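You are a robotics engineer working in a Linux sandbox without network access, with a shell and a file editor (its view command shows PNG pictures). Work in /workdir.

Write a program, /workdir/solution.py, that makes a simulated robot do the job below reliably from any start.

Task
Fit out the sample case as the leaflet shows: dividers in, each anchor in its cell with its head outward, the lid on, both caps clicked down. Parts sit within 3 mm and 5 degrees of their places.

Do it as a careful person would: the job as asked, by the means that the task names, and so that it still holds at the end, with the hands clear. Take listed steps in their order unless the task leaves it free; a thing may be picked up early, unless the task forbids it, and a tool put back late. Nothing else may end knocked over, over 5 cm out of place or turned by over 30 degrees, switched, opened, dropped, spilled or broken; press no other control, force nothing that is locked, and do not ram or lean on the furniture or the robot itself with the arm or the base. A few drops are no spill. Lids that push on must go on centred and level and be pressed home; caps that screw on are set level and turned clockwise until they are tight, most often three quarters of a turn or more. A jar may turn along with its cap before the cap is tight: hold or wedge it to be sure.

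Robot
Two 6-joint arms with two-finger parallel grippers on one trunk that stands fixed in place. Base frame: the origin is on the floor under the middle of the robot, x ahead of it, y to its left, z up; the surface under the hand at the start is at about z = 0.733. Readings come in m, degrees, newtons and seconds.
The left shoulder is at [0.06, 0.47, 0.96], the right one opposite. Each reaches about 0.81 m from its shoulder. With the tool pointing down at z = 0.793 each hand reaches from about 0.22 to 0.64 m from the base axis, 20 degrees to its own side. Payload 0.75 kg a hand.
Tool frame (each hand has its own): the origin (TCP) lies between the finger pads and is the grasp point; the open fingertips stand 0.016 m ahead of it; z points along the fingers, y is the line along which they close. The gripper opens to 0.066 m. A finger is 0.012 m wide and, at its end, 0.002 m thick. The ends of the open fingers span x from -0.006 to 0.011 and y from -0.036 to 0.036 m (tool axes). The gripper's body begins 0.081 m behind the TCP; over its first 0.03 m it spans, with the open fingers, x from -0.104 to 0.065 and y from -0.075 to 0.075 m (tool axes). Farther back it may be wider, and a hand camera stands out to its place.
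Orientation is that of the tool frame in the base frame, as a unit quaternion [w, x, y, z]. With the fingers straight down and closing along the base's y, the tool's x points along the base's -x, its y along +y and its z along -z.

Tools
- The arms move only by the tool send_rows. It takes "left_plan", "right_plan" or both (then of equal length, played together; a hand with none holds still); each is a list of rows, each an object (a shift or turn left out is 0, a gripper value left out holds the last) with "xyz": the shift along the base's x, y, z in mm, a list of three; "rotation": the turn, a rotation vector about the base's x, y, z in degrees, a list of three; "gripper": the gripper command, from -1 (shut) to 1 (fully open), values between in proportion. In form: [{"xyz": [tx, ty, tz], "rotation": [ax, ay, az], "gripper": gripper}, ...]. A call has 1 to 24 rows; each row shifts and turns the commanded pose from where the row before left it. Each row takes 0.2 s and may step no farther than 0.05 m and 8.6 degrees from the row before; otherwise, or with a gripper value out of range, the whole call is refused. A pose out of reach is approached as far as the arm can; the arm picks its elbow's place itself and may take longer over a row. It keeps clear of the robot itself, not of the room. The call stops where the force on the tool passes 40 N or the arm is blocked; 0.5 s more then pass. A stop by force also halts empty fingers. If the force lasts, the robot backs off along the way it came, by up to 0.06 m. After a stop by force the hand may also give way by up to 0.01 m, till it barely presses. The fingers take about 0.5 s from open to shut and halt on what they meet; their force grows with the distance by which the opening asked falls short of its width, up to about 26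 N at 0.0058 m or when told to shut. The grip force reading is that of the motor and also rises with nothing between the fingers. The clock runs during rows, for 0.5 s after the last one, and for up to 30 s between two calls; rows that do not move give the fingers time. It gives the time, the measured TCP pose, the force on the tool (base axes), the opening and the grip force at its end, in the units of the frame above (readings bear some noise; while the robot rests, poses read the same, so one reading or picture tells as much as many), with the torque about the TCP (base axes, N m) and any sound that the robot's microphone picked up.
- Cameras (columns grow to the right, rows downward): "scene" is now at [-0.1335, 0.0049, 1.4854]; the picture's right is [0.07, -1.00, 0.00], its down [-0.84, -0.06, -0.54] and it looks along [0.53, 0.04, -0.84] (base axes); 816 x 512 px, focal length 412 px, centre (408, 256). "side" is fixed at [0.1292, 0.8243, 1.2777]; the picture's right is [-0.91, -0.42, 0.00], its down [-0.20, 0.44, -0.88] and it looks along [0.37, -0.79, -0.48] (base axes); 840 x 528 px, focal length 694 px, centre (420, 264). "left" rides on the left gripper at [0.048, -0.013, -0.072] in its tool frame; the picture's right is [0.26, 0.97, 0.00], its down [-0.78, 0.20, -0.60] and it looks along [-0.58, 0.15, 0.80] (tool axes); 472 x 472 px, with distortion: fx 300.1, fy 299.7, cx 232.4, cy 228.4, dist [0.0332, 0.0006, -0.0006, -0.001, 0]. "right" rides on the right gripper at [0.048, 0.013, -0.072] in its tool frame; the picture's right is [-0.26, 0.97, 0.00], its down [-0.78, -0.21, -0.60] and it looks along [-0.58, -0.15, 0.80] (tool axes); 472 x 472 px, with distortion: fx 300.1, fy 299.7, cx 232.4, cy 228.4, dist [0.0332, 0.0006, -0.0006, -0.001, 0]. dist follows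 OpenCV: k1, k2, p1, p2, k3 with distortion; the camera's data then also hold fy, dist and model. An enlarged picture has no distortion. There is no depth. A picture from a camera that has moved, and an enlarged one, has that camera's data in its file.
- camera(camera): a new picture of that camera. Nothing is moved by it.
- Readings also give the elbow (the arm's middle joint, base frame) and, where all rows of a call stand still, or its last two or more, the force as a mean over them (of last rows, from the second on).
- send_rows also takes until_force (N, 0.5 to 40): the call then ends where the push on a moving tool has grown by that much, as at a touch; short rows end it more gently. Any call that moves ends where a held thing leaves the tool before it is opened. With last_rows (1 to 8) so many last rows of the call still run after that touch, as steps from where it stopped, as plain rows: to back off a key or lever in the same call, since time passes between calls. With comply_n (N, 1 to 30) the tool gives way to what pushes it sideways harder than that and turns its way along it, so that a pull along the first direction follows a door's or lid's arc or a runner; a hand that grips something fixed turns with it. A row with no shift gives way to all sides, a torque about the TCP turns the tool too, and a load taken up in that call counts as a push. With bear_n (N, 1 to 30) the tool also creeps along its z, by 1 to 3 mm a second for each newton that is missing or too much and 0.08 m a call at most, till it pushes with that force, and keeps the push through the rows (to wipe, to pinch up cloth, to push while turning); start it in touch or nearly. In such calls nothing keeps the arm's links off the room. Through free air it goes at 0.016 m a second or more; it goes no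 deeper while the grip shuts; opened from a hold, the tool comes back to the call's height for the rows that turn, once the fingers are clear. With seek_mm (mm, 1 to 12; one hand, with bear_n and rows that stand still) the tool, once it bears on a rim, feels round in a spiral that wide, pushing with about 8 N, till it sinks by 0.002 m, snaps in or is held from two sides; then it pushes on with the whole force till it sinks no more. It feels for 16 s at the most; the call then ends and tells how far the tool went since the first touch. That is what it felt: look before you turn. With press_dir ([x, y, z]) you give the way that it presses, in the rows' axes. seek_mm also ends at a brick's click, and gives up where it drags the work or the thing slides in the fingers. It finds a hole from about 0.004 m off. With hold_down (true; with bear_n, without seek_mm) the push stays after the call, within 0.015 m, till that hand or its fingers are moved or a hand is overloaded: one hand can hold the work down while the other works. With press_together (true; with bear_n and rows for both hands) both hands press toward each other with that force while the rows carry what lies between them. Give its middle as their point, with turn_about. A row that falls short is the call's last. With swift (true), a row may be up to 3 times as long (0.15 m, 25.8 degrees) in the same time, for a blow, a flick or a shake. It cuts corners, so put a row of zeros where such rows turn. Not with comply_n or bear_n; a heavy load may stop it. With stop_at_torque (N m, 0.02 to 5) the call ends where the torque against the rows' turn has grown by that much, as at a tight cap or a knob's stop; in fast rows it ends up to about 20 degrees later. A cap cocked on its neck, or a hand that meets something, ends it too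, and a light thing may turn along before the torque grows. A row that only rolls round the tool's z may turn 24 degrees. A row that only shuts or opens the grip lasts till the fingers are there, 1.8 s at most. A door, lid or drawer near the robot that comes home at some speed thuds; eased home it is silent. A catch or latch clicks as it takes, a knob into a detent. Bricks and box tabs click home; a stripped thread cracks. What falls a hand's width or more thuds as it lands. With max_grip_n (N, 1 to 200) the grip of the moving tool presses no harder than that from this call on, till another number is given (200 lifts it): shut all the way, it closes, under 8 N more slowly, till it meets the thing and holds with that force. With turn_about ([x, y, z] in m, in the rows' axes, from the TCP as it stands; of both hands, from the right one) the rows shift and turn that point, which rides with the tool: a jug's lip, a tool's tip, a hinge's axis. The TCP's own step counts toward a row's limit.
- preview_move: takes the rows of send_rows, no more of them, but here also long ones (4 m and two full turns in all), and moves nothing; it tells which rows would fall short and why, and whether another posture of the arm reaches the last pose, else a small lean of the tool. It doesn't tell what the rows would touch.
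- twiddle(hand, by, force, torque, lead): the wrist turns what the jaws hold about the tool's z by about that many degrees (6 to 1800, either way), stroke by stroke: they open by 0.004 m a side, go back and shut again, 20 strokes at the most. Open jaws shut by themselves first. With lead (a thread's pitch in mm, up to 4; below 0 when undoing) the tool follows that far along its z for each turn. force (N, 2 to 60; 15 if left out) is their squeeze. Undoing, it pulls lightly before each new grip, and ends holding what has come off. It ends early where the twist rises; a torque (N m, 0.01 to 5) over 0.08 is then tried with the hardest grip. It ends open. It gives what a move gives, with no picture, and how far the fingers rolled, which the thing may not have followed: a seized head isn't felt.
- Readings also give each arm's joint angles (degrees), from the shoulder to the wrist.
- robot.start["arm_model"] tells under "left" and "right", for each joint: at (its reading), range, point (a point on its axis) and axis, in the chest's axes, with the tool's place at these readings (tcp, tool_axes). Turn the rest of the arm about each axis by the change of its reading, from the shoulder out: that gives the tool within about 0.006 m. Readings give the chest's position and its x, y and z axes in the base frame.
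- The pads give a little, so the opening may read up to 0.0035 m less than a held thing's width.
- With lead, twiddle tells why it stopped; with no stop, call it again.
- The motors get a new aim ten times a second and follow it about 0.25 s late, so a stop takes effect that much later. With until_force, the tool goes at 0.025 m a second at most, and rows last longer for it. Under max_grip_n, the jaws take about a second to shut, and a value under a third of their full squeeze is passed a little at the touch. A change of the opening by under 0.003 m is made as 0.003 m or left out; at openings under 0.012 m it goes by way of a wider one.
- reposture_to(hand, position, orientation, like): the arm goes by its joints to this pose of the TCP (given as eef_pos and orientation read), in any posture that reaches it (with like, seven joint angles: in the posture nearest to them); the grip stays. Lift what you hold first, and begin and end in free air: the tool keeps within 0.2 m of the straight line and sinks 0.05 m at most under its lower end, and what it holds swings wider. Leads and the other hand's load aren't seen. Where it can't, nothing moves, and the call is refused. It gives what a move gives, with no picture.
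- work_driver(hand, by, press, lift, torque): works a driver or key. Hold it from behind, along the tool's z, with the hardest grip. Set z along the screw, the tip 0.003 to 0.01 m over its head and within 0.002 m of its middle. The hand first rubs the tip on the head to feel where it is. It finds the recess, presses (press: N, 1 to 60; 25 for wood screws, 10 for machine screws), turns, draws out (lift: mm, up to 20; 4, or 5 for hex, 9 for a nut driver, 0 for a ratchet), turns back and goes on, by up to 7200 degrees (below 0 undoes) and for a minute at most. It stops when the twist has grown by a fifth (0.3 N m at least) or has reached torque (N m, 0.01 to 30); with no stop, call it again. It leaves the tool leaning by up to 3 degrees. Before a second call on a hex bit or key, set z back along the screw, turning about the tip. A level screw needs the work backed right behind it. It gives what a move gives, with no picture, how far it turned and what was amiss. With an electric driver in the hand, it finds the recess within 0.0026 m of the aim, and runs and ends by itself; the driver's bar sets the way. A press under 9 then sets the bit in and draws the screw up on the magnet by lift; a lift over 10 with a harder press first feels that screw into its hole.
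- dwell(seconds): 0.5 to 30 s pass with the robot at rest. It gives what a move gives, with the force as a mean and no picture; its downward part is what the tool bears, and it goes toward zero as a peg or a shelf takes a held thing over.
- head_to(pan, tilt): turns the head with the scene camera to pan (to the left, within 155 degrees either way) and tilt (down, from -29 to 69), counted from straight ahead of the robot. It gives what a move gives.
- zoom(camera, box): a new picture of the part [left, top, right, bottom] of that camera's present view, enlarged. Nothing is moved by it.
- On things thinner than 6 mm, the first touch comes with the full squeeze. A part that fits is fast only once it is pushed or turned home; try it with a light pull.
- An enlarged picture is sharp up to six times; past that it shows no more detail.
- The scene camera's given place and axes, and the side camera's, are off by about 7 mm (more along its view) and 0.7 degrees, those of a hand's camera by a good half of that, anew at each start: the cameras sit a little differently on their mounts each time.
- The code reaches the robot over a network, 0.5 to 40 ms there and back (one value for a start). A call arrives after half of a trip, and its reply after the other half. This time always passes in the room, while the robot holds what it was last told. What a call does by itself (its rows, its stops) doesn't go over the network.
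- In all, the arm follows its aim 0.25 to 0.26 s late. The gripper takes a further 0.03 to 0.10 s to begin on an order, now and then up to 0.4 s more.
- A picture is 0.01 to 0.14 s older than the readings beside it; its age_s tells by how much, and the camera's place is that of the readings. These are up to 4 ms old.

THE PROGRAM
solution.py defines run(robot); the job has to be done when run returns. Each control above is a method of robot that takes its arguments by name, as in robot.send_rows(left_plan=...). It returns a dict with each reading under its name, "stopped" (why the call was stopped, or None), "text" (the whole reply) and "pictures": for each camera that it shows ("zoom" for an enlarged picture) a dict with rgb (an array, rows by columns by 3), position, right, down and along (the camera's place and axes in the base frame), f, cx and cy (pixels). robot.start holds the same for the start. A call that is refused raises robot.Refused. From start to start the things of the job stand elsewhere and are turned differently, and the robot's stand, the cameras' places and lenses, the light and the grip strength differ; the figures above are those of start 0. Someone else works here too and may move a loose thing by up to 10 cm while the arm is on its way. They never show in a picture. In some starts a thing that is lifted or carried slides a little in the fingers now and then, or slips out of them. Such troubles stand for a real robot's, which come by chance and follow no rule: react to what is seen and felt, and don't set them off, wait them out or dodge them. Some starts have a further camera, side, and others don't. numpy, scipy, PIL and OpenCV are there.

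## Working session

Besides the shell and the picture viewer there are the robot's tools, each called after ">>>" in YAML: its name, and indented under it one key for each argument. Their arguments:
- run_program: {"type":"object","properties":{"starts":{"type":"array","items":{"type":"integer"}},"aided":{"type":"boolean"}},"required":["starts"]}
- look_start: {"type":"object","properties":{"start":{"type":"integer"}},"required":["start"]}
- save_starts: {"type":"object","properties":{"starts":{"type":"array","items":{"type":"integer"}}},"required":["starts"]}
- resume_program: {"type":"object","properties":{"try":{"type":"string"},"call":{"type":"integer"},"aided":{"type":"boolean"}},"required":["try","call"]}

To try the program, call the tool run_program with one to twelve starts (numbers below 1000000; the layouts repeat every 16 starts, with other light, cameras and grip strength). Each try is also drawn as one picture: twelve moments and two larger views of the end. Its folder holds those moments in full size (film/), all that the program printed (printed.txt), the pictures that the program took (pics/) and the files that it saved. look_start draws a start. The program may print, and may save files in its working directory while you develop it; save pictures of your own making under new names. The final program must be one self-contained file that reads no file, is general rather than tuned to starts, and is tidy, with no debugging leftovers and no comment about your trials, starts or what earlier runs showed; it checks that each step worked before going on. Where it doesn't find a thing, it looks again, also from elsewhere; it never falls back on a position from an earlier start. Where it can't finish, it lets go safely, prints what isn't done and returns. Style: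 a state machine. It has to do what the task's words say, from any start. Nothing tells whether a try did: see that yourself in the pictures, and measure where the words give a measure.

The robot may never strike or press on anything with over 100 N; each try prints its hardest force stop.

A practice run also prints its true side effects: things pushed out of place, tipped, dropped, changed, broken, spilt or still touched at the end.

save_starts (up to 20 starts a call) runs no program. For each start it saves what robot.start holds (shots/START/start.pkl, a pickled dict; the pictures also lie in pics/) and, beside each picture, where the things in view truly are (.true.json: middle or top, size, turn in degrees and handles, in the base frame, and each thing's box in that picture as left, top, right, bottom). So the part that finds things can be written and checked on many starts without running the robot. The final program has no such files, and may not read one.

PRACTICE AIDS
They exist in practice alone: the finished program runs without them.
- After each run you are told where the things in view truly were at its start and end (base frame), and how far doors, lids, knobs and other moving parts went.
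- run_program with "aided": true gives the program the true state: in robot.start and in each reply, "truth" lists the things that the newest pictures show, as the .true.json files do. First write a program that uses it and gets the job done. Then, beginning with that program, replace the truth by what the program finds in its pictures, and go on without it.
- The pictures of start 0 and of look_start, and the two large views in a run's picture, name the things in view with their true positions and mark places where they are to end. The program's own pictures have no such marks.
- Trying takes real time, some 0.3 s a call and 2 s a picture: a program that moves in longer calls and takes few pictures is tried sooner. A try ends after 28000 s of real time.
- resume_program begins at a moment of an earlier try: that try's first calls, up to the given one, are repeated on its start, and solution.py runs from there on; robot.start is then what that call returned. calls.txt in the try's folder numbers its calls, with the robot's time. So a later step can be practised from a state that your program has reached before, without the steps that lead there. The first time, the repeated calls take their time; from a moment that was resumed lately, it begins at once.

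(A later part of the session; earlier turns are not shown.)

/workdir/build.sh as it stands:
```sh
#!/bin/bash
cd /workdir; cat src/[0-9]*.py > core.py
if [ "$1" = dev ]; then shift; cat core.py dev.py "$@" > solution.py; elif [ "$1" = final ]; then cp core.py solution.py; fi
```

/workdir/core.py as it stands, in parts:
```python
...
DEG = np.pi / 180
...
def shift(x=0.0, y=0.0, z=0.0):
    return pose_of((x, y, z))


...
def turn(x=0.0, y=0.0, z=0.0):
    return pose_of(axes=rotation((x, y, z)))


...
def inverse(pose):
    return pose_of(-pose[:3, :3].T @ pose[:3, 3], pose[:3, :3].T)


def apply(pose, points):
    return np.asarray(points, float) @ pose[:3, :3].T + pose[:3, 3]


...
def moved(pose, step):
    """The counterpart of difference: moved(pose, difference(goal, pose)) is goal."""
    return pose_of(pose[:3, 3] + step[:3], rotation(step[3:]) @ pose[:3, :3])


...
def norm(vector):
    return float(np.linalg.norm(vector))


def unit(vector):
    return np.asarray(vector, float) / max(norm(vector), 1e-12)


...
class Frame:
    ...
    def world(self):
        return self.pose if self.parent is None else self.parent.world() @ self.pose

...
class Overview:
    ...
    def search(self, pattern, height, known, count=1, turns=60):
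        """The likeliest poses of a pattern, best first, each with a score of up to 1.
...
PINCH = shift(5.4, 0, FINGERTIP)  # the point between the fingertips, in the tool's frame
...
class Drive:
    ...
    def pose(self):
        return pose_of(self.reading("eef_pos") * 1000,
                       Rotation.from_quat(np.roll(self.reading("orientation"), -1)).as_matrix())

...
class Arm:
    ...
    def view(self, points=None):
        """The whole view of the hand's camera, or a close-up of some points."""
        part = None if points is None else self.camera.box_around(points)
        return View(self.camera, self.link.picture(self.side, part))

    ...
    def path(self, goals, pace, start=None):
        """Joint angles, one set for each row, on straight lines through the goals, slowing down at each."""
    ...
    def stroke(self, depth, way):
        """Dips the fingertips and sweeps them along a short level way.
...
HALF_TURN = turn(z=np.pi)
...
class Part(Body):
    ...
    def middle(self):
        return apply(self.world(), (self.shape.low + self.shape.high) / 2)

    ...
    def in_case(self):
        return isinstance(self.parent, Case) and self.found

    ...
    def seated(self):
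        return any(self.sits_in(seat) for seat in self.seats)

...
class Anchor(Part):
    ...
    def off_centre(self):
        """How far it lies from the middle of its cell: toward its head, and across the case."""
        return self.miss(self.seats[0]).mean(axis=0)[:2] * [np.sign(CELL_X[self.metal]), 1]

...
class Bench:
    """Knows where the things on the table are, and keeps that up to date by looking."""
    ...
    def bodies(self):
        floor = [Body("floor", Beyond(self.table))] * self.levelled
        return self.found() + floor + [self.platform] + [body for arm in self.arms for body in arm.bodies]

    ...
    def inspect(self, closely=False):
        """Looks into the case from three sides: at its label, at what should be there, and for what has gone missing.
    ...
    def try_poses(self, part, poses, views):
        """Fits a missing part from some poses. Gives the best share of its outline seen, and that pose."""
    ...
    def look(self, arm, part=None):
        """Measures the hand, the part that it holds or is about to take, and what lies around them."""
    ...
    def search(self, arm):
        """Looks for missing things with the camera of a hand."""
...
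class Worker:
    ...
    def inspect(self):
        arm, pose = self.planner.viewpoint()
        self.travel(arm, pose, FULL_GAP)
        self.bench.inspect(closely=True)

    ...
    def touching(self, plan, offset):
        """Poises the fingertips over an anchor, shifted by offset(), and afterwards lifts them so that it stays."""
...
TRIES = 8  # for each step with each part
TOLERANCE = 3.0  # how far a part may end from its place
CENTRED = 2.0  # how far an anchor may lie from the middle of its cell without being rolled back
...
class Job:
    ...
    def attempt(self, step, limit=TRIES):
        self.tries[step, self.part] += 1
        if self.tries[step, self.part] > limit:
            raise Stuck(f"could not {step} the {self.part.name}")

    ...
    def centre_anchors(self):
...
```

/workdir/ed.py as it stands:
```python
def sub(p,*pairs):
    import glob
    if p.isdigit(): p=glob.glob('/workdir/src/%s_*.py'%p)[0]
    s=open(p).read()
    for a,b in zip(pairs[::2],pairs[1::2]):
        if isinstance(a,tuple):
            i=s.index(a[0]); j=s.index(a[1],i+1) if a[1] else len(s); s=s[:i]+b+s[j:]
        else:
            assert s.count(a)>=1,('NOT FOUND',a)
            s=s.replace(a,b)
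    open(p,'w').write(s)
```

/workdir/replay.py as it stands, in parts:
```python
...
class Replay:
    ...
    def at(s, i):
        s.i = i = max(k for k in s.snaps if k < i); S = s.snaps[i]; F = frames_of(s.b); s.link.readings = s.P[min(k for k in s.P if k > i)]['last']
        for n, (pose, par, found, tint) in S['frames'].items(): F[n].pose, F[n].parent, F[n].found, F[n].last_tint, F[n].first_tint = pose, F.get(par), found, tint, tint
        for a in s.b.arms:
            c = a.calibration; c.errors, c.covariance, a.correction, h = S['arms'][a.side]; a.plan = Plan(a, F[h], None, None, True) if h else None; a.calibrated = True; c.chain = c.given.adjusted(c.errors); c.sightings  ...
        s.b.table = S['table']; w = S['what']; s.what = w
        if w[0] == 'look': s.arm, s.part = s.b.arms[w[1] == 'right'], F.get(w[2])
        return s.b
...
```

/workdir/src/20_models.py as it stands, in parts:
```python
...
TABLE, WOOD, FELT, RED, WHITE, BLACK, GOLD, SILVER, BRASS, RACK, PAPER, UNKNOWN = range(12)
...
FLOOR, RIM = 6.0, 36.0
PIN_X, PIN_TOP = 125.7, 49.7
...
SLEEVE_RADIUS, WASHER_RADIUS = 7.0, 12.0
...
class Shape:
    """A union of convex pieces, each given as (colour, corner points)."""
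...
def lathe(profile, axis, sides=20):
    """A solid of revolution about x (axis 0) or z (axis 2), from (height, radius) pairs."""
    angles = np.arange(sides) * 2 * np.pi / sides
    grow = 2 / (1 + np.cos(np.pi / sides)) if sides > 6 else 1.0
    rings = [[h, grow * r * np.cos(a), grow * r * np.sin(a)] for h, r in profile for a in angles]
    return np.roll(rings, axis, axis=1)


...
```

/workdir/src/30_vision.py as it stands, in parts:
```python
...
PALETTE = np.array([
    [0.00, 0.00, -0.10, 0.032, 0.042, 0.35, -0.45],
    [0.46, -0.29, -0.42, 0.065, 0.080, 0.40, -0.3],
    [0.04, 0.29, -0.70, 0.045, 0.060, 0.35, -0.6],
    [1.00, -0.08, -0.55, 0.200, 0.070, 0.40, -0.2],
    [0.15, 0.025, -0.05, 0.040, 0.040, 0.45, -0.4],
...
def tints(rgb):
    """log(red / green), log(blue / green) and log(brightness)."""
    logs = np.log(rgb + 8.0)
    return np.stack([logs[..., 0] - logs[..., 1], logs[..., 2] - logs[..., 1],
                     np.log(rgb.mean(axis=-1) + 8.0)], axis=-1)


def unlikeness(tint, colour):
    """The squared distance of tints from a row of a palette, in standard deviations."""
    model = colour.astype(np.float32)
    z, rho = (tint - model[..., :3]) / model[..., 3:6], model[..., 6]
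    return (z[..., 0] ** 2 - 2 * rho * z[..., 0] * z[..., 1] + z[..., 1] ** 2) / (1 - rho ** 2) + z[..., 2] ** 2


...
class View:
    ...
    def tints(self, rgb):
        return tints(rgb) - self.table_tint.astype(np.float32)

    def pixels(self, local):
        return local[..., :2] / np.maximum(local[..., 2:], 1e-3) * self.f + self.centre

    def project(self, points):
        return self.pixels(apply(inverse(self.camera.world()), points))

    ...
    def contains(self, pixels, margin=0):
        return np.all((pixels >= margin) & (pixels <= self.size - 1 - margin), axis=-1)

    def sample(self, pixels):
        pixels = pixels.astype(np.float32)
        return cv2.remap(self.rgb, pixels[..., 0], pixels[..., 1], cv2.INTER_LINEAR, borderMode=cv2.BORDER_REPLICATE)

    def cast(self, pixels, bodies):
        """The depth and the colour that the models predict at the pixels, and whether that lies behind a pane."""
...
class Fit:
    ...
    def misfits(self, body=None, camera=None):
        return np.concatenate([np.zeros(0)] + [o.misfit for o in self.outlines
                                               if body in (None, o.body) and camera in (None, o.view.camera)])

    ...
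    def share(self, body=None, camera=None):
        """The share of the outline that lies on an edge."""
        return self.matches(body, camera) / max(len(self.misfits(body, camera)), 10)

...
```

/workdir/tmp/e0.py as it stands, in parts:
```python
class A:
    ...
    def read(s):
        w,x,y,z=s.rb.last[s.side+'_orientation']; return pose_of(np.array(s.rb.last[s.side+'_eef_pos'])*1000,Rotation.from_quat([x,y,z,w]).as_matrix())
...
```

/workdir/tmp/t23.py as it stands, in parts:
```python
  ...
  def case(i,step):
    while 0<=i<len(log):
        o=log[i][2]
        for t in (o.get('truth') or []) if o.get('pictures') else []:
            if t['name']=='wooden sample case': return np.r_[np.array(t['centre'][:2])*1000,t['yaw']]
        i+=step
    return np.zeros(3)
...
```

View /workdir/tmp/m.png

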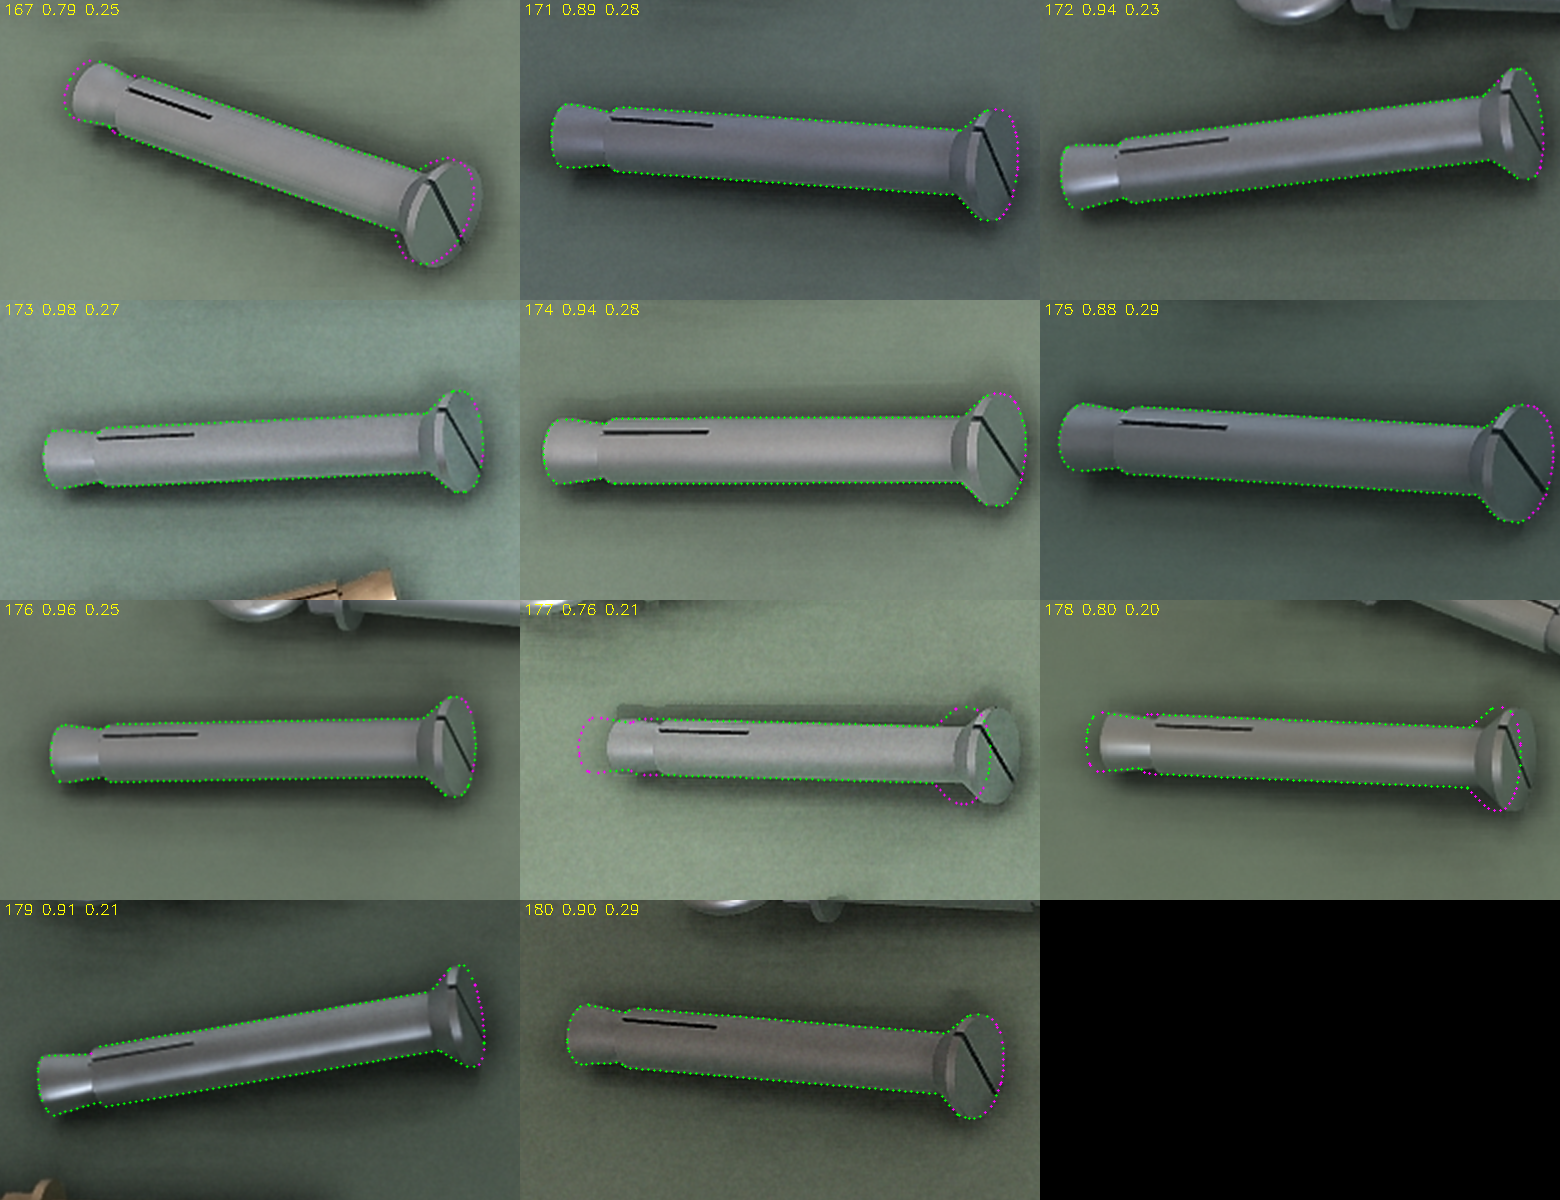

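```bash
cd /workdir && cp tmp/src_057/30_vision.py src/30_vision.py && diff -rq src tmp/src_057; cat > tmp/e1.py <<'E'
from ed import sub
sub('20','''    return Shape([(metal, solid) for solid in solids])
''','''    mirror = lathe([(at + 1.9, WASHER_RADIUS - 0.3), (at + 2.05, WASHER_RADIUS - 0.3)], 0)
    return Shape([(metal, solid) for solid in solids] + [(UNKNOWN, mirror)] * ((metal, head) == (SILVER, "countersunk")))
''')
sub('30','''        depth, colour, _ = self.cast(pixels, [body, *bodies])
        tint = self.tints(self.sample(pixels[None]))[0]
        bare = unlikeness(tint, PALETTE[TABLE]) < unlikeness(tint, PALETTE[own])
        hidden = ~self.contains(pixels) | (colour != own) & (depth < local[:, 2])
        return np.mean(hidden | (colour == np.where(bare, own, TABLE)))
''','''        tint = self.tints(self.sample(pixels[None]))[0]
        bare = unlikeness(tint, PALETTE[TABLE]) < unlikeness(tint, PALETTE[own])
        hidden = ~self.contains(pixels) | (self.cast(pixels, [b for b in bodies if b is not body])[0] < local[:, 2])
        return np.mean(hidden | (self.cast(pixels, [body])[1] == np.where(bare, own, TABLE)))
''')
sub('80','''                share, anchor.pose = self.try_poses(anchor, [spot @ lie for lie in anchor.lies], [view])
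                mismatch = view.mismatch(anchor, Anchor.HEAD, self.bodies())
                scores[row, column] = (share > anchor.proof) * (share - mismatch)
                results[row, column] = anchor.pose, scores[row, column] > 0.3
        for row, column in zip(*linear_sum_assignment(-scores)):
            anchors[column].pose, anchors[column].found = results[row, column]
''','''                likenesses = [self.likeness(anchor, spot @ lie, view) for lie in anchor.lies]
                scores[row, column], poses[row, column] = max(likenesses, key=first)
        for row, column in zip(*linear_sum_assignment(-scores)):
            anchors[column].pose, anchors[column].found = poses[row, column], scores[row, column] > 0.3

    def likeness(self, anchor, pose, view):
        """Fits a missing anchor from a pose. Gives how well its outline and its head suit the view, and its pose."""
        share, anchor.pose = self.try_poses(anchor, [pose], [view])
        return (share > anchor.proof) * (share - view.mismatch(anchor, Anchor.HEAD, self.bodies())), anchor.pose
''','scores, results = np.zeros','scores, poses = np.zeros')
E
PYTHONPATH=. ./py tmp/e1.py; ./build.sh; sed -i "s/sc=b.likeness(a,o\['spot'\]@lie,view) if hasattr(b,'likeness') else None/sc=None/" tmp/t73.py; ./py tmp/t73.py
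```

```text
115 median [0.24 0.46 0.86]
0 0.09 flip 0.44 score 0.78 057_start167 silver stud anchor ('silver dome anchor', True)
0 0.16 flip 0.43 score 0.78 057_start175 silver stud anchor ('silver dome anchor', True)
0 0.16 flip 0.36 score 0.84 057_start169 silver stud anchor ('silver eye anchor', True)
0 0.17 flip 0.43 score 0.81 057_start174 silver stud anchor ('silver dome anchor', True)
0 0.17 flip 0.39 score 0.84 057_start177 silver stud anchor ('silver dome anchor', True)
0 0.17 flip 0.39 score 0.82 057_start174 silver eye anchor ('silver hook anchor', True)
0 0.18 flip 0.49 score 0.83 057_start176 silver stud anchor ('silver dome anchor', True)
0 0.18 flip 0.35 score 0.82 057_start179 silver countersunk anchor ('silver hook anchor', True)
1 0.22 flip 0.22 score 0.88 057_start169 gold countersunk anchor ('gold countersunk anchor', False)
1 0.24 flip 0.24 score 0.90 057_start178 gold countersunk anchor ('gold countersunk anchor', False)
1 0.26 flip 0.29 score 0.76 057_start176 silver hook anchor ('silver eye anchor', True)
1 0.21 flip 0.31 score 0.78 057_start179 silver eye anchor ('silver hook anchor', True)
2 0.23 flip 0.33 score 0.72 057_start179 silver hook anchor ('silver eye anchor', True)
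2 0.21 flip 0.36 score 0.73 057_start180 silver hook anchor ('silver eye anchor', True)
2 0.32 flip 0.51 score 0.76 057_start167 silver countersunk anchor ('silver hook anchor', True)
none 0.90 057_start175 none [258. 412.]
none 0.89 057_start174 none [315. 292.]
none 0.87 057_start172 none [262. 125.]
```

```bash
cd /workdir && cat tmp/common.py | cut -c1-260; cat fin.py; cat > tmp/t75.py <<'E'
import re,glob,sys,numpy as np,collections
np.set_printoptions(precision=1,suppress=True,linewidth=220)
D=collections.defaultdict(list); V=collections.defaultdict(list)
arr=lambda s:np.array(s.split(),float)
for d in sorted(sum((glob.glob(f'runs/{r}_*') for r in sys.argv[1:]),[])):
    t=open(d+'/printed.txt').read()
    m=re.search(r"INSPECT x \[(.*?)\] y \[(.*?)\] not seated \['lid'.*\n.*TRUE x \[(.*?)\] y \[(.*?)\]",t)
    if m and len(arr(m[1]))==10: V['a'].append([arr(m[i]) for i in (1,2,3,4)])
A=np.array(V['a']); print(len(A))
for i,n in enumerate(('vis x','vis y','true x','true y')): print(n,'mean',A[:,i].mean(0),'sd',A[:,i].std(0))
print('gold dome',A[:,0,2],A[:,1,2],sep='\n'); print('silver dome',A[:,0,7],A[:,1,7],sep='\n')
print('n |y|>2',(abs(A[:,1])>2).sum(0))
E
./py tmp/t75.py 041 047 052 053 057; grep -nE '^(CELL_X|CELL_Y|WASHER|SLEEVE)' src/20_models.py
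```

```text
def _look(s,f,arm,part=None):
    say('look',arm.side[0],part.name if part else '',*['%.2f'%v for v in [f.share(p,c) for p in (None,part) for c in (arm.camera,s.camera,s.arms[arm is s.arms[0]].camera)]],'dh',(difference(arm.hand.pose,s._h)/U).round(1),*(('grip',(difference(arm.grip.pose,PI
hook(Bench,'look',after=_look,before=lambda s,arm,part=None:setattr(s,'_h',arm.hand.pose))
if "QUIET" not in globals(): hook(Arm,"go",after=lambda s,r,*g,**k:say('  go',g[-1][:3,3].round(0),'miss',(difference(s.hand.pose,g[-1])/U).round(1)))
hook(Arm,'set_gap',after=lambda s,r,g:say('  gap',round(g,1),'->',round(s.gap,1),s.drive.reading('finger_force')))
if "QUIET" not in globals(): hook(Arm,"press",after=lambda s,r,g:say('  pressed',g,r,s.hand.pose[:3,3],[(np.array(l[2][s.side+'_eef_pos'])*1000).round(1).tolist() for l in RB.log[-3:]],RB.log[-3][2][s.side+'_force']))
hook(Worker,'sink',after=lambda s,r,p,*h:say('  sink',h,s.miss(p).round(1).ravel()))
def true_of(part):
    if not RB.truth: return
    C=tpose(RB.truth['wooden sample case']); C[2,3]=RB.truth['wooden sample case']['foot_top_z'][0]*1000
    T=RB.whites if 'long' in part.name else [RB.truth.get({'cross divider':'red cross divider'}.get(part.name,part.name))]
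    if T[0] is None: return
    me=apply(inverse(B.case.world()),part.middle()); L=min((inverse(C)@tpose(t) for t in T),key=lambda L:norm(L[:3,3]-me))
    return min(((L[:3,3]-apply(s,(part.shape.low+part.shape.high)/2)).round(1) for s in part.seats),key=norm)
def seen_of(p): return min((p.miss(s) for s in p.seats),key=norm).round(1).ravel() if p.parent is B.case and p.found else None
hook(Worker,'seat',after=lambda s,r,p:say('SEATED',p.part.name,seen_of(p.part),'true',true_of(p.part),'roll %.0f'%(roll_of(p.part.world())/DEG)),before=lambda s,p:say('SEAT',p.part.name,p.arm.side,(np.arcsin(p.part.hand_at(p.grasp)[2,:2])/DEG).round(),'roll %.
hook(Worker,'set_aside',before=lambda s,p:say('ASIDE',p.part.name,p.arm.side,p.part.middle().round(),(np.arcsin(p.part.hand_at(p.grasp)[2,:2])/DEG).round(),p.target[:3,3].round(),'roll %.0f'%(roll_of(p.part.world())/DEG)),after=lambda s,r,p:say('LAID',p.part.n
hook(Worker,'slide_case',before=lambda s,p:say('SLIDE',p.arm.side,p.grasp.pose[:3,3].round(),len(p.target),[(*t[:2,3].round().tolist(),round(yaw_of(t)/DEG)) for t in (p.target[0],p.target[-1])]))
for _n in ('roll_to_centre','push_outward'): hook(Worker,_n,before=lambda s,p:setattr(s,'_o',(p.part.off_centre().round(1),true_of(p.part))),after=lambda s,r,p:say('ROLLED',p.part.name,p.arm.side,p.grasp.gap,*s._o,'->',Anchor.off_centre(p.part).round(1),true_o
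hook(Worker,'click_down',after=lambda s,r,p:say('CLICKED',p.part.name,p.arm.side,r,seen_of(p.part)))
hook(Bench,'survey',before=lambda s:snap(s,'survey'),after=lambda s,r:say('SURVEY missing',[p.name for p in s.parts if not p.known()],'case',s.case.pose[:2,3].round(),round(yaw_of(s.case.pose)/DEG),s.label_seen,RB.truth.get('wooden sample case',{}).get('yaw'))
def _insp(s,r,**k):
    A=[a for a in s.anchors if a.seated()]
    if A: say('INSPECT x',np.array([a.off_centre()[0] for a in A]).round(1),'y',np.array([a.off_centre()[1] for a in A]).round(1),'not seated',[p.name for p in s.kit if not p.seated()][:4],*[seen_of(p) for p in s.kit[-3:] if p.parent is s.case])
    if A and RB.truth: say('   TRUE x',np.array([true_of(a)[0] for a in A]),'y',np.array([true_of(a)[1] for a in A]))
hook(Bench,'inspect',before=lambda s,**k:snap(s,'inspect'),after=_insp)
hook(Bench,'search',before=lambda s,a:snap(s,'search',a.side),after=lambda s,r,a:say('SEARCH',a.side,'missing',[p.name for p in s.parts if not p.known()]))
def _init(s,r,rb):
    global B,P,W,J
    J,B,P,W=s,s.bench,s.planner,s.worker
hook(Job,'__init__',after=_init)
hook(Job,'run',after=lambda s,r:say('RESULT undone',[p.name for p in s.undone()]))
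"""final true offsets from the last truth in the log (aided) or from result text"""
import sys,glob,pickle,numpy as np,re,os
np.set_printoptions(precision=1,suppress=True,linewidth=200)
CY={"eye":72,"hook":36,"dome":0,"stud":-36,"countersunk":-72}
for d in sorted(glob.glob(f'runs/{sys.argv[1]}*')):
    L=open(d+'/printed.txt').read().split('\n')
    print('==',d[5:])
    for pat in ('INSPECT','TRUE'):
        l=[x for x in L if pat in x]
        if l: print(re.sub(r'\s+',' ',l[-1])[:230])
    for x in L:
        if re.search('Setback|Giving|Not done|CRASH|Error|STOPPED|SOUND',x): print('   ',x[:150])
42
vis x mean [ 0.  -0.1 -0.5 -0.3 -0.   0.1 -0.  -0.1 -0.1  0.1] sd [0.5 0.5 0.9 0.9 0.5 0.5 0.4 0.5 0.6 0.7]
vis y mean [ 0.2  0.5  0.5 -0.2  0.5  0.3  1.1  0.2 -0.2  0.2] sd [1.6 0.7 1.7 1.6 0.9 1.3 1.9 1.6 1.8 0.8]
true x mean [-0.6 -0.2  0.7  0.7  0.1  0.7  0.4 -0.1 -0.   0.3] sd [0.8 0.7 1.  0.9 0.7 0.7 0.6 0.6 0.7 0.9]
true y mean [-0.1  0.2  0.3 -0.3  0.4  0.2  0.9 -0.  -0.2  0.1] sd [1.6 0.8 1.8 1.6 1.1 1.4 2.  1.7 1.9 0.8]
gold dome
[-0.6  0.8 -0.5  2.5 -0.6  0.4 -0.1  0.9 -0.1 -0.5  0.2  0.8 -0.9 -0.9 -0.  -1.5 -1.2  0.1 -0.4 -1.1 -1.4  0.2 -0.5 -0.1 -1.7  0.1  0.3 -0.5 -1.9 -0.4 -1.6 -1.3  0.  -0.7  0.1 -0.7 -2.4 -1.8 -0.7 -1.1 -2.5 -0.3]
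[ 0.7 -2.  -0.7  3.4 -0.4  0.8 -0.4  2.5 -2.4  0.8 -2.6  0.4  0.5  4.6  3.1  0.3  0.3 -0.1  0.8  0.1  0.6  0.   1.4  0.8 -0.1  0.7  2.   0.3 -2.9  0.4  0.3  3.7  0.4  2.8  2.1  0.5 -3.  -1.1  1.2  2.7 -0.3 -1.6]
silver dome
[-0.2 -1.  -0.3 -2.3  0.2 -0.4 -0.1  0.5  0.6  0.3  0.4  0.2 -0.5 -0.  -0.1 -0.3 -0.3 -0.2  0.4 -0.3  0.4 -0.2 -0.6 -0.7  0.1 -0.1  0.5 -0.4  0.2 -0.5  0.2 -0.1  0.7 -0.4 -0.4  0.2 -0.1 -1.   0.3  0.5  0.1  0.1]
[-0.4  3.8 -3.   5.4  0.3 -0.3  1.6 -2.8  0.7  0.1  0.5  0.1 -2.7  2.3  0.4  1.1  0.5  0.1  0.6  0.3  0.6 -0.2  1.4 -0.6 -0.3 -0.3  0.   0.4 -0.4 -3.6  0.6  0.3  1.2 -0.1 -1.4  0.1  0.1  2.2  0.4 -3.1  1.2 -0.3]
n |y|>2 [ 7  0 12 10  3  7 12  9  7  1]
14:SLEEVE_RADIUS, WASHER_RADIUS = 7.0, 12.0
19:CELL_X = {GOLD: -55.5, SILVER: 55.5}
20:CELL_Y = {"eye": 72.0, "hook": 36.0, "dome": 0.0, "stud": -36.0, "countersunk": -72.0}
22:WASHER_AT = {"eye": 10.4, "hook": 10.4, "dome": 27.0, "stud": 31.0, "countersunk": 47.0}
```

```bash
cd /workdir && cat > tmp/t76.py <<'E'
import re,glob,sys,numpy as np,collections
arr=lambda s:np.array(s.split(),float); D=collections.defaultdict(list)
for d in sorted(sum((glob.glob(f'runs/{r}_*') for r in sys.argv[1:]),[])):
    for m in re.finditer(r"ROLLED (\w+) (\w+) anchor (\w+) ([\d.]+) \[(.*?)\] .*?-> \[(.*?)\]",open(d+'/printed.txt').read()):
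        a,b=arr(m[5]),arr(m[6])
        if m[4]=='8': D['push'].append('%s(%.1f,%.1f>%.1f,%.1f)'%(m[2][:2],*a,*b))
        else: D[m[2],abs(a[1])<3].append('%.1f>%.1f'%(abs(a[1]),b[1]*np.sign(a[1])))
for k in sorted(D,key=str): print(k,*sorted(D[k]))
E
./py tmp/t76.py 041 047 052 053 057; awk '$1>=1203 && $1<=1271' runs/057_start175/printed.txt | grep -v ' go ' | cut -c1-130 | head -20; ls runs/057_start175 | grep -E 'o(116|117|120)' | tr '\n' ' '
```

```text
('countersunk', np.False_) 3.1>-0.5 3.1>0.1 3.5>1.3 3.7>0.5
('countersunk', np.True_) 2.6>-1.0 2.6>0.4 2.9>0.5
('dome', np.False_) 3.1>-0.1 3.1>-3.9 3.1>0.6 3.2>-2.2 3.2>-2.4 3.3>-2.2 3.4>-1.2 3.6>-1.6 3.7>-0.8 3.7>3.6 3.8>-1.0 3.9>-0.4 4.0>-1.6 4.6>-0.9 4.7>-0.6 5.1>-1.5
('dome', np.True_) 1.8>-0.4 2.0>0.1 2.1>-0.2 2.1>0.3 2.2>2.0 2.3>0.2 2.3>2.3 2.3>2.8 2.4>-3.1 2.4>-3.3 2.5>-3.6 2.5>0.6 2.6>-0.0 2.6>2.4 2.7>0.9 2.7>2.8 2.7>2.9 2.8>-2.4 2.8>0.2 2.9>-1.4 2.9>-2.5
('eye', np.False_) 3.3>-0.8 3.5>3.9 3.7>-0.6 4.0>-0.5 4.0>0.7 4.1>-1.7 4.3>-1.6 4.5>-1.5 5.0>0.2
('eye', np.True_) 1.9>0.6 2.3>-0.2 2.3>0.7 2.4>-0.0 2.4>0.0 2.6>-0.0 2.8>-0.1
('hook', np.False_) 3.3>-0.7 3.4>-2.4 3.8>-0.4 3.9>-0.7 4.0>-0.3 4.1>-0.9 4.1>0.0 4.2>-0.2 4.4>0.1 4.5>-0.5 4.5>0.1 4.7>-0.8
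('hook', np.True_) 1.8>1.7 2.0>3.2 2.5>-3.4 2.5>2.3 2.6>-3.3 2.7>0.8
('stud', np.False_) 3.1>0.2 3.2>-0.0 3.6>-1.5 3.7>-1.2 3.8>0.7 4.2>-0.9 4.2>-1.0 4.2>3.3 4.9>0.8 6.4>2.8
('stud', np.True_) 2.1>0.4 2.2>-0.4 2.2>-1.7 2.3>0.2 2.5>-0.0 2.5>-0.6 2.5>0.2 2.6>0.2 2.7>0.0 2.8>-1.0 2.9>1.1
push co(-2.4,0.1>-8.9,0.6) co(-2.4,1.2>0.2,0.8) do(-1.8,-1.1>-0.9,-2.2) do(-2.0,1.5>-0.5,1.1) do(-2.1,-1.7>-1.6,-2.5) do(-2.3,0.7>-0.1,0.7) do(-2.4,-0.5>-1.8,1.1) ey(-4.5,-0.1>0.2,-2.2) ho(-1.8,1.4>-1.9,1.6) ho(-2.2,1.7>-0.2,1.1) st(-1.7,-1.1>-1.1,-1.8) st(-1.9,1.2>-0.6,0.2) st(-1.9,1.6>-0.8,0.3) st(-2.3,-1.9>0.3,-0.3)
1203 1714 INSPECT x [ 0.2 -0.2 -2.1 -0.5 -0.2 -0.  -0.4  0.1 -0.5 -1.2] y [-1.   0.6 -1.7 -0.2 -1.  -0.8 -0.9  0.1  0.9  1.5] not 
1203 1714    TRUE x [-0.2  0.5  2.3 -0.  -0.1  0.6 -0.4 -0.  -0.6 -1.1] y [-0.5  0.6 -1.9 -0.3 -1.  -1.2 -1.5 -0.3  0.3  1. ]
1211 1737 look l gold dome anchor 0.92 0.90 0.94 0.96 1.00 0.40 dh [ 0.3 -0.3 -0.3 -0.3 -0.4  0.1]
1215 1742 look l gold dome anchor 0.91 0.89 0.94 0.96 0.88 0.40 dh [ 0.  -0.3 -0.1  0.1 -0.1  0. ]
1218 1742 look l gold dome anchor 0.92 0.89 0.94 0.96 0.92 0.40 dh [-0.1 -0.  -0.   0.  -0.1  0. ]
1225 1753 look l gold dome anchor 0.90 0.90 0.94 1.00 1.00 0.00 dh [-0.  -0.   0.   0.1 -0.  -0.1]
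1230 1758 look l gold dome anchor 0.93 0.89 0.94 1.00 1.00 0.00 dh [-0.2  0.  -0.2 -0.   0.   0.1]
1234 1764 look l gold dome anchor 0.95 0.89 0.94 1.00 0.80 0.00 dh [ 0.2  0.   0.4  0.2 -0.1 -0.1]
1238 1770 look l gold dome anchor 0.96 0.89 0.94 1.00 0.70 0.00 dh [ 0.   0.2 -0.  -0.1 -0.1  0.1]
1242 1776 look l gold dome anchor 0.95 0.89 0.93 1.00 0.60 0.00 dh [-0.  -0.1 -0.2  0.   0.   0. ]
1246 1782 look l gold dome anchor 0.96 0.89 0.94 1.00 0.80 0.00 dh [-0.  -0.2 -0.1 -0.  -0.   0. ]
1250 1788 look l gold dome anchor 0.95 0.88 0.94 1.00 0.82 0.00 dh [-0.1 -0.   0.   0.1 -0.   0. ]
1254 1793 look l gold dome anchor 0.95 0.89 0.94 1.00 0.73 0.00 dh [ 0.2  0.2  0.1  0.  -0.1 -0.1]
1258 1799 look l gold dome anchor 0.94 0.90 0.93 1.00 1.00 0.00 dh [-0.1 -0.1  0.  -0.   0.   0. ]
1264 1811 look l gold dome anchor 0.93 0.90 0.94 0.94 0.94 0.40 dh [-0.  -0.2  0.  -0.   0.1 -0.1]
1264 1811 ROLLED gold dome anchor left 8 [-2.1 -1.7] [ 2.3 -1.9  0.8] -> [-1.6 -2.5] [ 1.9 -2.8 -0.2]
1271 1828 INSPECT x [ 0.2 -0.2 -1.5 -0.6 -0.1 -0.1 -0.5  0.1 -0.4 -0.6] y [-1.   0.7 -2.4 -0.2 -1.  -0.7 -0.8  0.1  1.   1.6] not 
1271 1828    TRUE x [-0.7  0.5  1.9 -0.  -0.1  0.6 -0.4 -0.  -0.6 -1.1] y [-1.4  0.6 -2.8 -0.3 -1.  -1.2 -1.5 -0.3  0.3  1. ]
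o1161.jpg o1166.jpg o1178.jpg 
```

```bash
cd /workdir && cat > tmp/t77.py <<'E'
import sys,re,time; sys.path.insert(0,'/workdir')
from replay import *
np.set_printoptions(precision=1,suppress=True,linewidth=200)
R=Replay('runs/'+sys.argv[1])
for i in sorted(R.snaps):
    if int(sys.argv[2])<=i<=int(sys.argv[3]) and R.snaps[i]['what'][0]=='look':
        b=R.at(i+1); a=R.part; rd=R.link.readings
        seat=b.case.world()@a.seats[0]
        print(i,a.name,'pinch in seat',(inverse(seat)@R.arm.hand.pose@PINCH)[:3,3],'lean',(np.arcsin((inverse(seat)@R.arm.hand.pose)[:2,2])/DEG),'gap %.1f'%R.arm.gap,'off',a.off_centre(),rd[R.arm.side+'_force'])
E
./py tmp/t77.py 057_start175 1205 1265;  ./py tmp/t77.py 057_start173 1305 1337; cat tmp/t60.py
```

```text
1208 gold dome anchor pinch in seat [20.1 -0.9 38.5] lean [ 0.  -0.2] gap 8.7 off [-2.1 -1.7] [-1.9, 4.4, 3.4]
1212 gold dome anchor pinch in seat [20.   1.9 31.8] lean [0.  0.2] gap 8.7 off [-1.9 -1.8] [-5.3, 11.6, 2.5]
1215 gold dome anchor pinch in seat [20.1  2.2 31.7] lean [-0.1  0.1] gap 8.7 off [-2.  -1.8] [-5.3, 11.6, 2.5]
1222 gold dome anchor pinch in seat [16.1  5.1 12.9] lean [-0.2  1. ] gap 8.7 off [-2.  -1.8] [-0.8, 0.9, 1.9]
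1227 gold dome anchor pinch in seat [14.6  4.6 11.7] lean [-0.   0.7] gap 8.7 off [-2.4 -1.7] [3.0, -5.9, -4.3]
1231 gold dome anchor pinch in seat [14.6  2.2  5.1] lean [0.5 0. ] gap 9.0 off [-2.3 -1.7] [-1.0, 2.7, 4.2]
1235 gold dome anchor pinch in seat [16.3  2.4  5.7] lean [ 1.2 -0.3] gap 9.0 off [-2.2 -2. ] [0.0, 1.0, 3.1]
1239 gold dome anchor pinch in seat [18.1  2.1  5.9] lean [ 2.  -0.5] gap 8.7 off [-2.1 -2. ] [-3.0, 3.2, 3.7]
1243 gold dome anchor pinch in seat [18.5  2.3  6. ] lean [ 2.6 -0.7] gap 8.7 off [-2. -2.] [-0.5, 1.8, 2.5]
1247 gold dome anchor pinch in seat [18.5  3.   5.9] lean [ 3.1 -0.7] gap 9.0 off [-2.  -2.1] [-2.5, 6.3, 4.1]
1251 gold dome anchor pinch in seat [18.8  3.4  5.9] lean [ 3.5 -0.7] gap 9.0 off [-1.8 -2.5] [3.0, -4.1, 2.0]
1255 gold dome anchor pinch in seat [18.8  3.5  6.1] lean [ 3.9 -0.7] gap 8.7 off [-1.7 -2.5] [0.0, 1.5, 2.8]
1261 gold dome anchor pinch in seat [19.6 10.1 31.7] lean [3.9 0.3] gap 8.7 off [-1.6 -3. ] [0.7, -1.1, -6.0]
1307 gold dome anchor pinch in seat [20.6 -0.4 39.8] lean [ 9.1 -0.4] gap 9.0 off [-2.   0.6] [2.3, -1.8, 3.2]
1312 gold dome anchor pinch in seat [13.9 -2.3 12.7] lean [ 8.6 -0.8] gap 9.0 off [-2.   0.6] [-9.1, 10.6, 1.7]
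1316 gold dome anchor pinch in seat [17.3 -1.3  6.2] lean [ 9.8 -0.7] gap 9.0 off [-2.   0.6] [0.4, 0.0, 3.4]
1320 gold dome anchor pinch in seat [19.8 -1.3  6.2] lean [10.5 -0.8] gap 9.0 off [-1.9  0.6] [-2.8, 3.3, 2.6]
1324 gold dome anchor pinch in seat [20.  -1.2  6.2] lean [10.6 -0.7] gap 9.0 off [-1.5  0.6] [0.1, -0.5, 2.9]
1328 gold dome anchor pinch in seat [20.8 -1.   6.4] lean [10.8 -0.9] gap 9.0 off [-1.3  0.6] [-1.7, 1.2, 3.6]
1334 gold dome anchor pinch in seat [20.2 -1.8 31. ] lean [ 9.7 -1.3] gap 9.0 off [-0.6  0.6] [1.8, -3.3, -5.5]
"""t60 RUN call: replay a look, with the refits printed and drawn"""
import sys; sys.path.insert(0,'/workdir')
from replay import *
np.set_printoptions(precision=1,suppress=True,linewidth=200)
ims=[]
def draw(fit):
    row=[]
    for view in dict.fromkeys(o.view for o in fit.outlines):
        im = np.uint8(np.clip(view.rgb[..., ::-1] * 1.25, 0, 255)).copy()
        for o in fit.outlines:
            if o.view is view:
                for p, m in zip(view.project(apply(o.body.world(), o.points)), o.misfit):
                    cv2.circle(im, (int(p[0] * 8), int(p[1] * 8)), 9, (0, 255, 0) if abs(m) < 1.5 else (255, 0, 255), -1, cv2.LINE_AA, 3)
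        row.append(cv2.copyMakeBorder(im, 0, 512 - len(im), 0, 0, cv2.BORDER_CONSTANT))
    r=np.hstack(row); ims.append(cv2.copyMakeBorder(r,0,0,0,1760-r.shape[1],cv2.BORDER_CONSTANT))
real=Bench.refit
def refit(s,part,frame,views,*a):
    b4=frame.pose; f=real(s,part,frame,views,*a); print('  refit',part.name,'%.2f'%f.share(),[('%.2f'%f.share(None,v.camera),len(f.misfits(None,v.camera))) for v in views],difference(frame.pose,b4)/U); draw(f); return f
Bench.refit=refit
real2=Bench.locate_hand
def lh(s,arm,view,*a,**k):
    b4=arm.hand.pose; r=real2(s,arm,view,*a,**k); print('  locate',arm.side,r,difference(arm.hand.pose,b4)/U,'corr',arm.correction/U); return r
Bench.locate_hand=lh
R=Replay('runs/'+sys.argv[1])
for i in sys.argv[2:]:
    print(i)
    try: R.look(int(i))
    except Setback as e: print('  ',e)
im=np.vstack(ims); im=im[:,:np.flatnonzero(im.any(axis=(0,2))).max()]
k=min(1,1100/len(im)); cv2.imwrite('tmp/m.png',cv2.resize(im,None,fx=k,fy=k,interpolation=cv2.INTER_AREA))
```

```bash
cd /workdir && cat > tmp/t78.py <<'E'
"""t78 RUN part call..: replay an inspect; crops of one part's fit"""
import sys; sys.path.insert(0,'/workdir')
from replay import *
np.set_printoptions(precision=1,suppress=True,linewidth=200)
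ims=[]; real=Bench.refit_in_case
def ric(s,part,views):
    fit=real(s,part,views)
    if part.name==sys.argv[2]:
        row=[]; print(part.off_centre(),[('%.2f'%fit.share(None,v.camera),len(fit.misfits(None,v.camera))) for v in views])
        for view in views:
            im=cv2.resize(np.uint8(np.clip(view.rgb[...,::-1]*1.25,0,255)),None,fx=2.5,fy=2.5,interpolation=cv2.INTER_CUBIC)
            for o in fit.outlines:
                if o.view is view:
                    for p,m in zip(view.project(apply(o.body.world(),o.points)),o.misfit): cv2.circle(im,tuple(np.int32(p*2.5+1)),1,(0,255,0) if abs(m)<1.5 else (255,0,255),-1)
            row.append(cv2.getRectSubPix(im,(540,400),tuple(map(float,view.project(part.middle())*2.5))))
        ims.append(np.hstack(row+[row[0]*0]*(3-len(row))))
    return fit
Bench.refit_in_case=ric
R=Replay('runs/'+sys.argv[1])
for i in sys.argv[3:]:
    b=R.at(int(i)); b.levelled=True; b.inspect(closely=True)
cv2.imwrite('tmp/m.png',np.vstack(ims))
E
./py tmp/t78.py 057_start175 "silver countersunk anchor" 1171 1203
```

```text
[-1.6  3.4] [('0.00', 16), ('0.60', 6), ('0.94', 52)]
[-1.1  1.5] [('0.79', 19), ('0.50', 6), ('0.98', 50)]
```

View /workdir/tmp/m.png

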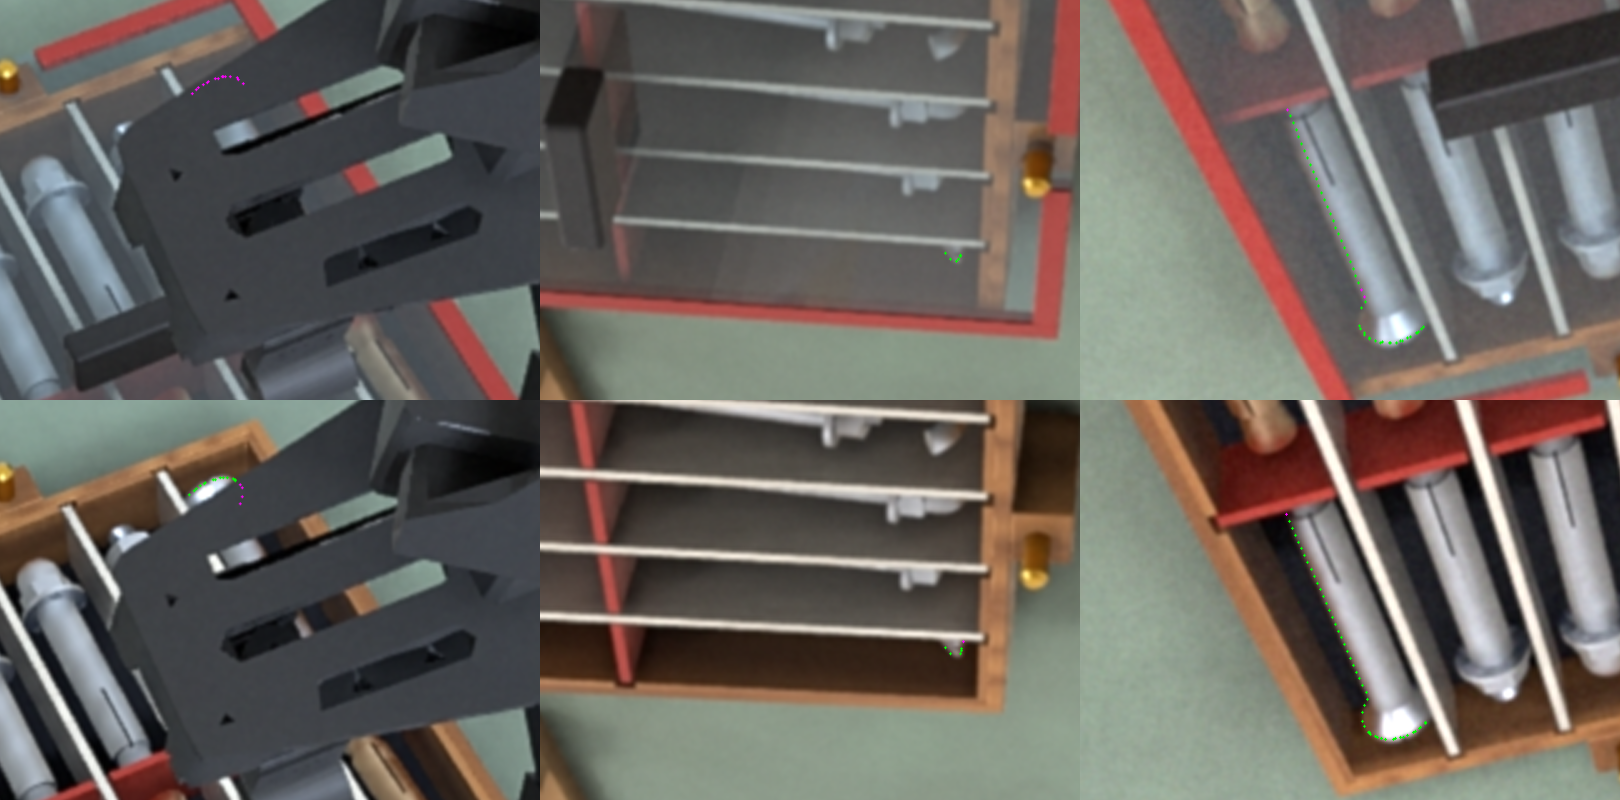

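```bash
cd /workdir && cat > tmp/e1.py <<'E'
from ed import sub
sub('20','''    mirror = lathe([(at + 1.9, WASHER_RADIUS - 0.3), (at + 2.05, WASHER_RADIUS - 0.3)], 0)
    return Shape([(metal, solid) for solid in solids] + [(UNKNOWN, mirror)] * ((metal, head) == (SILVER, "countersunk")))
''','''    pieces = [(metal, solid) for solid in solids]
    if metal == SILVER and head == "countersunk":  # its flat face is a mirror
        pieces.append((UNKNOWN, lathe([(at + 1.9, WASHER_RADIUS - 0.3), (at + 2.05, WASHER_RADIUS - 0.3)], 0)))
    return Shape(pieces)
''')
sub('70','''    seats, symmetries, entry, slack = [shift(z=RIM)], [np.eye(4), HALF_TURN], PIN_TOP - RIM, 18
''','''    seats, symmetries, entry, drop, slack = [shift(z=RIM)], [np.eye(4), HALF_TURN], PIN_TOP - RIM, 3, 18
''')
sub('88','''        """Pushes an anchor along its cell by the washer, bit by bit."""
        outward = unit(plan.part.world()[:3, 0] * [1, 1, 0])
        with self.touching(plan, lambda: -outward * 4):
            for depth in (8, 1, 1, 1, 1, 1, 1):
                plan.arm.stroke(depth, outward * 3.5)
                self.bench.look(plan.arm, plan.part)
                if plan.part.off_centre()[0] > -1:
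                    break
            plan.arm.stroke(1, -outward * 3)
''','''        """Pushes an anchor along its cell by the washer, bit by bit, and harder while it does not yield."""
        arm, anchor = plan.arm, plan.part
        outward, length = unit(anchor.world()[:3, 0] * [1, 1, 0]), 3.5
        with self.touching(plan, lambda: -outward * 4):
            for count in range(9):
                before = anchor.off_centre()[0]
                arm.stroke(1 if count else 8, outward * length)
                self.bench.look(arm, anchor)
                if anchor.off_centre()[0] > -1:
                    break
                if count > 1 and anchor.off_centre()[0] < before + 0.3:
                    length += 0.7
            arm.stroke(1, -outward * (length - 0.5))
''')
sub('90','''        self.part, self.tries, self.clicked = self.bench.case, collections.Counter(), set()
''','''        self.part, self.tries, self.clicked = self.bench.case, collections.Counter(), set()
        self.checked = {}  # the anchors' offsets, as last seen without the lid
''','''    def strays(self, limit):
        """The anchors that lie farther than that from their places. With each try, less is asked of one."""
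        def worth_a_try(anchor):
            (along, across), tries = anchor.off_centre(), self.tries["centre", anchor]
            return (tries < 5 and max(-along, abs(across)) > 1.5
                    and np.hypot(along, across) > max(limit, CENTRED + tries / 4))

        return [anchor for anchor in self.bench.anchors if anchor.seated() and worth_a_try(anchor)]
''','''    def offsets(self):
        """How far the anchors lie from their places. What shows through the lid counts only if several have moved."""
        seen = {anchor: anchor.off_centre() for anchor in self.bench.anchors if anchor.seated()}
        shifted = [anchor for anchor in seen if norm(seen[anchor] - self.checked.get(anchor, 0)) > 2]
        return self.checked if self.bench.lid.in_case() and len(shifted) < 2 else seen

    def strays(self, limit):
        """The anchors that lie farther than that from their places. With each try, less is asked of one."""
        def worth_a_try(along, across, tries):
            asked = np.clip(CENTRED + tries / 5, limit, TOLERANCE)
            return tries < TRIES and max(-along, abs(across)) > 1.5 and np.hypot(along, across) > asked

        return [anchor for anchor, offset in self.offsets().items()
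                if worth_a_try(*offset, self.tries["centre", anchor])]
''','''            return self.survey
        return self.centre_anchors if''','''            return self.survey
        self.checked = self.offsets()
        return self.centre_anchors if''','''    def centre_anchors(self):
        for anchor in self.strays(CENTRED):
            self.part, (along, across) = anchor, anchor.off_centre()
            self.attempt("centre")
            if -along > abs(across):
''','''    def centre_anchors(self):
        """Mends the greater part of each stray's offset; where rolling has not helped, pushing gets its turn."""
        for anchor in self.strays(CENTRED):
            self.part, (along, across) = anchor, anchor.off_centre()
            self.attempt("centre")
            if -along > (abs(across) if self.tries["centre", anchor] % 2 else 1.2):
''')
E
PYTHONPATH=. ./py tmp/e1.py; ./build.sh dev tmp/common.py; awk 'length>120' src/*.py; (timeout 560 ./py mock.py 3 | grep -E 'Setback|Giving|Not done|CRASH|Error|RESULT|Traceback|fitted|MOCK|ROLLED' | head -20)
```

```text
MOCK hit left pl
```

```bash
cd /workdir && cat > tmp/e1.py <<'E'
from ed import sub
sub('90','''for anchor in self.bench.anchors
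                   if anchor.seated() and norm(anchor.off_centre()) > TOLERANCE]''','''for anchor, offset in self.offsets().items()
                   if norm(offset) > TOLERANCE]''')
E
PYTHONPATH=. ./py tmp/e1.py; ./build.sh dev tmp/common.py; ./py -c "import solution"; rm -rf tmp/src_058; cp -r src tmp/src_058; df -h /workdir | tail -1; du -sh runs
```

```text
/dev/vda        252G  8.4G   73G  11% /
6.5G	runs
```

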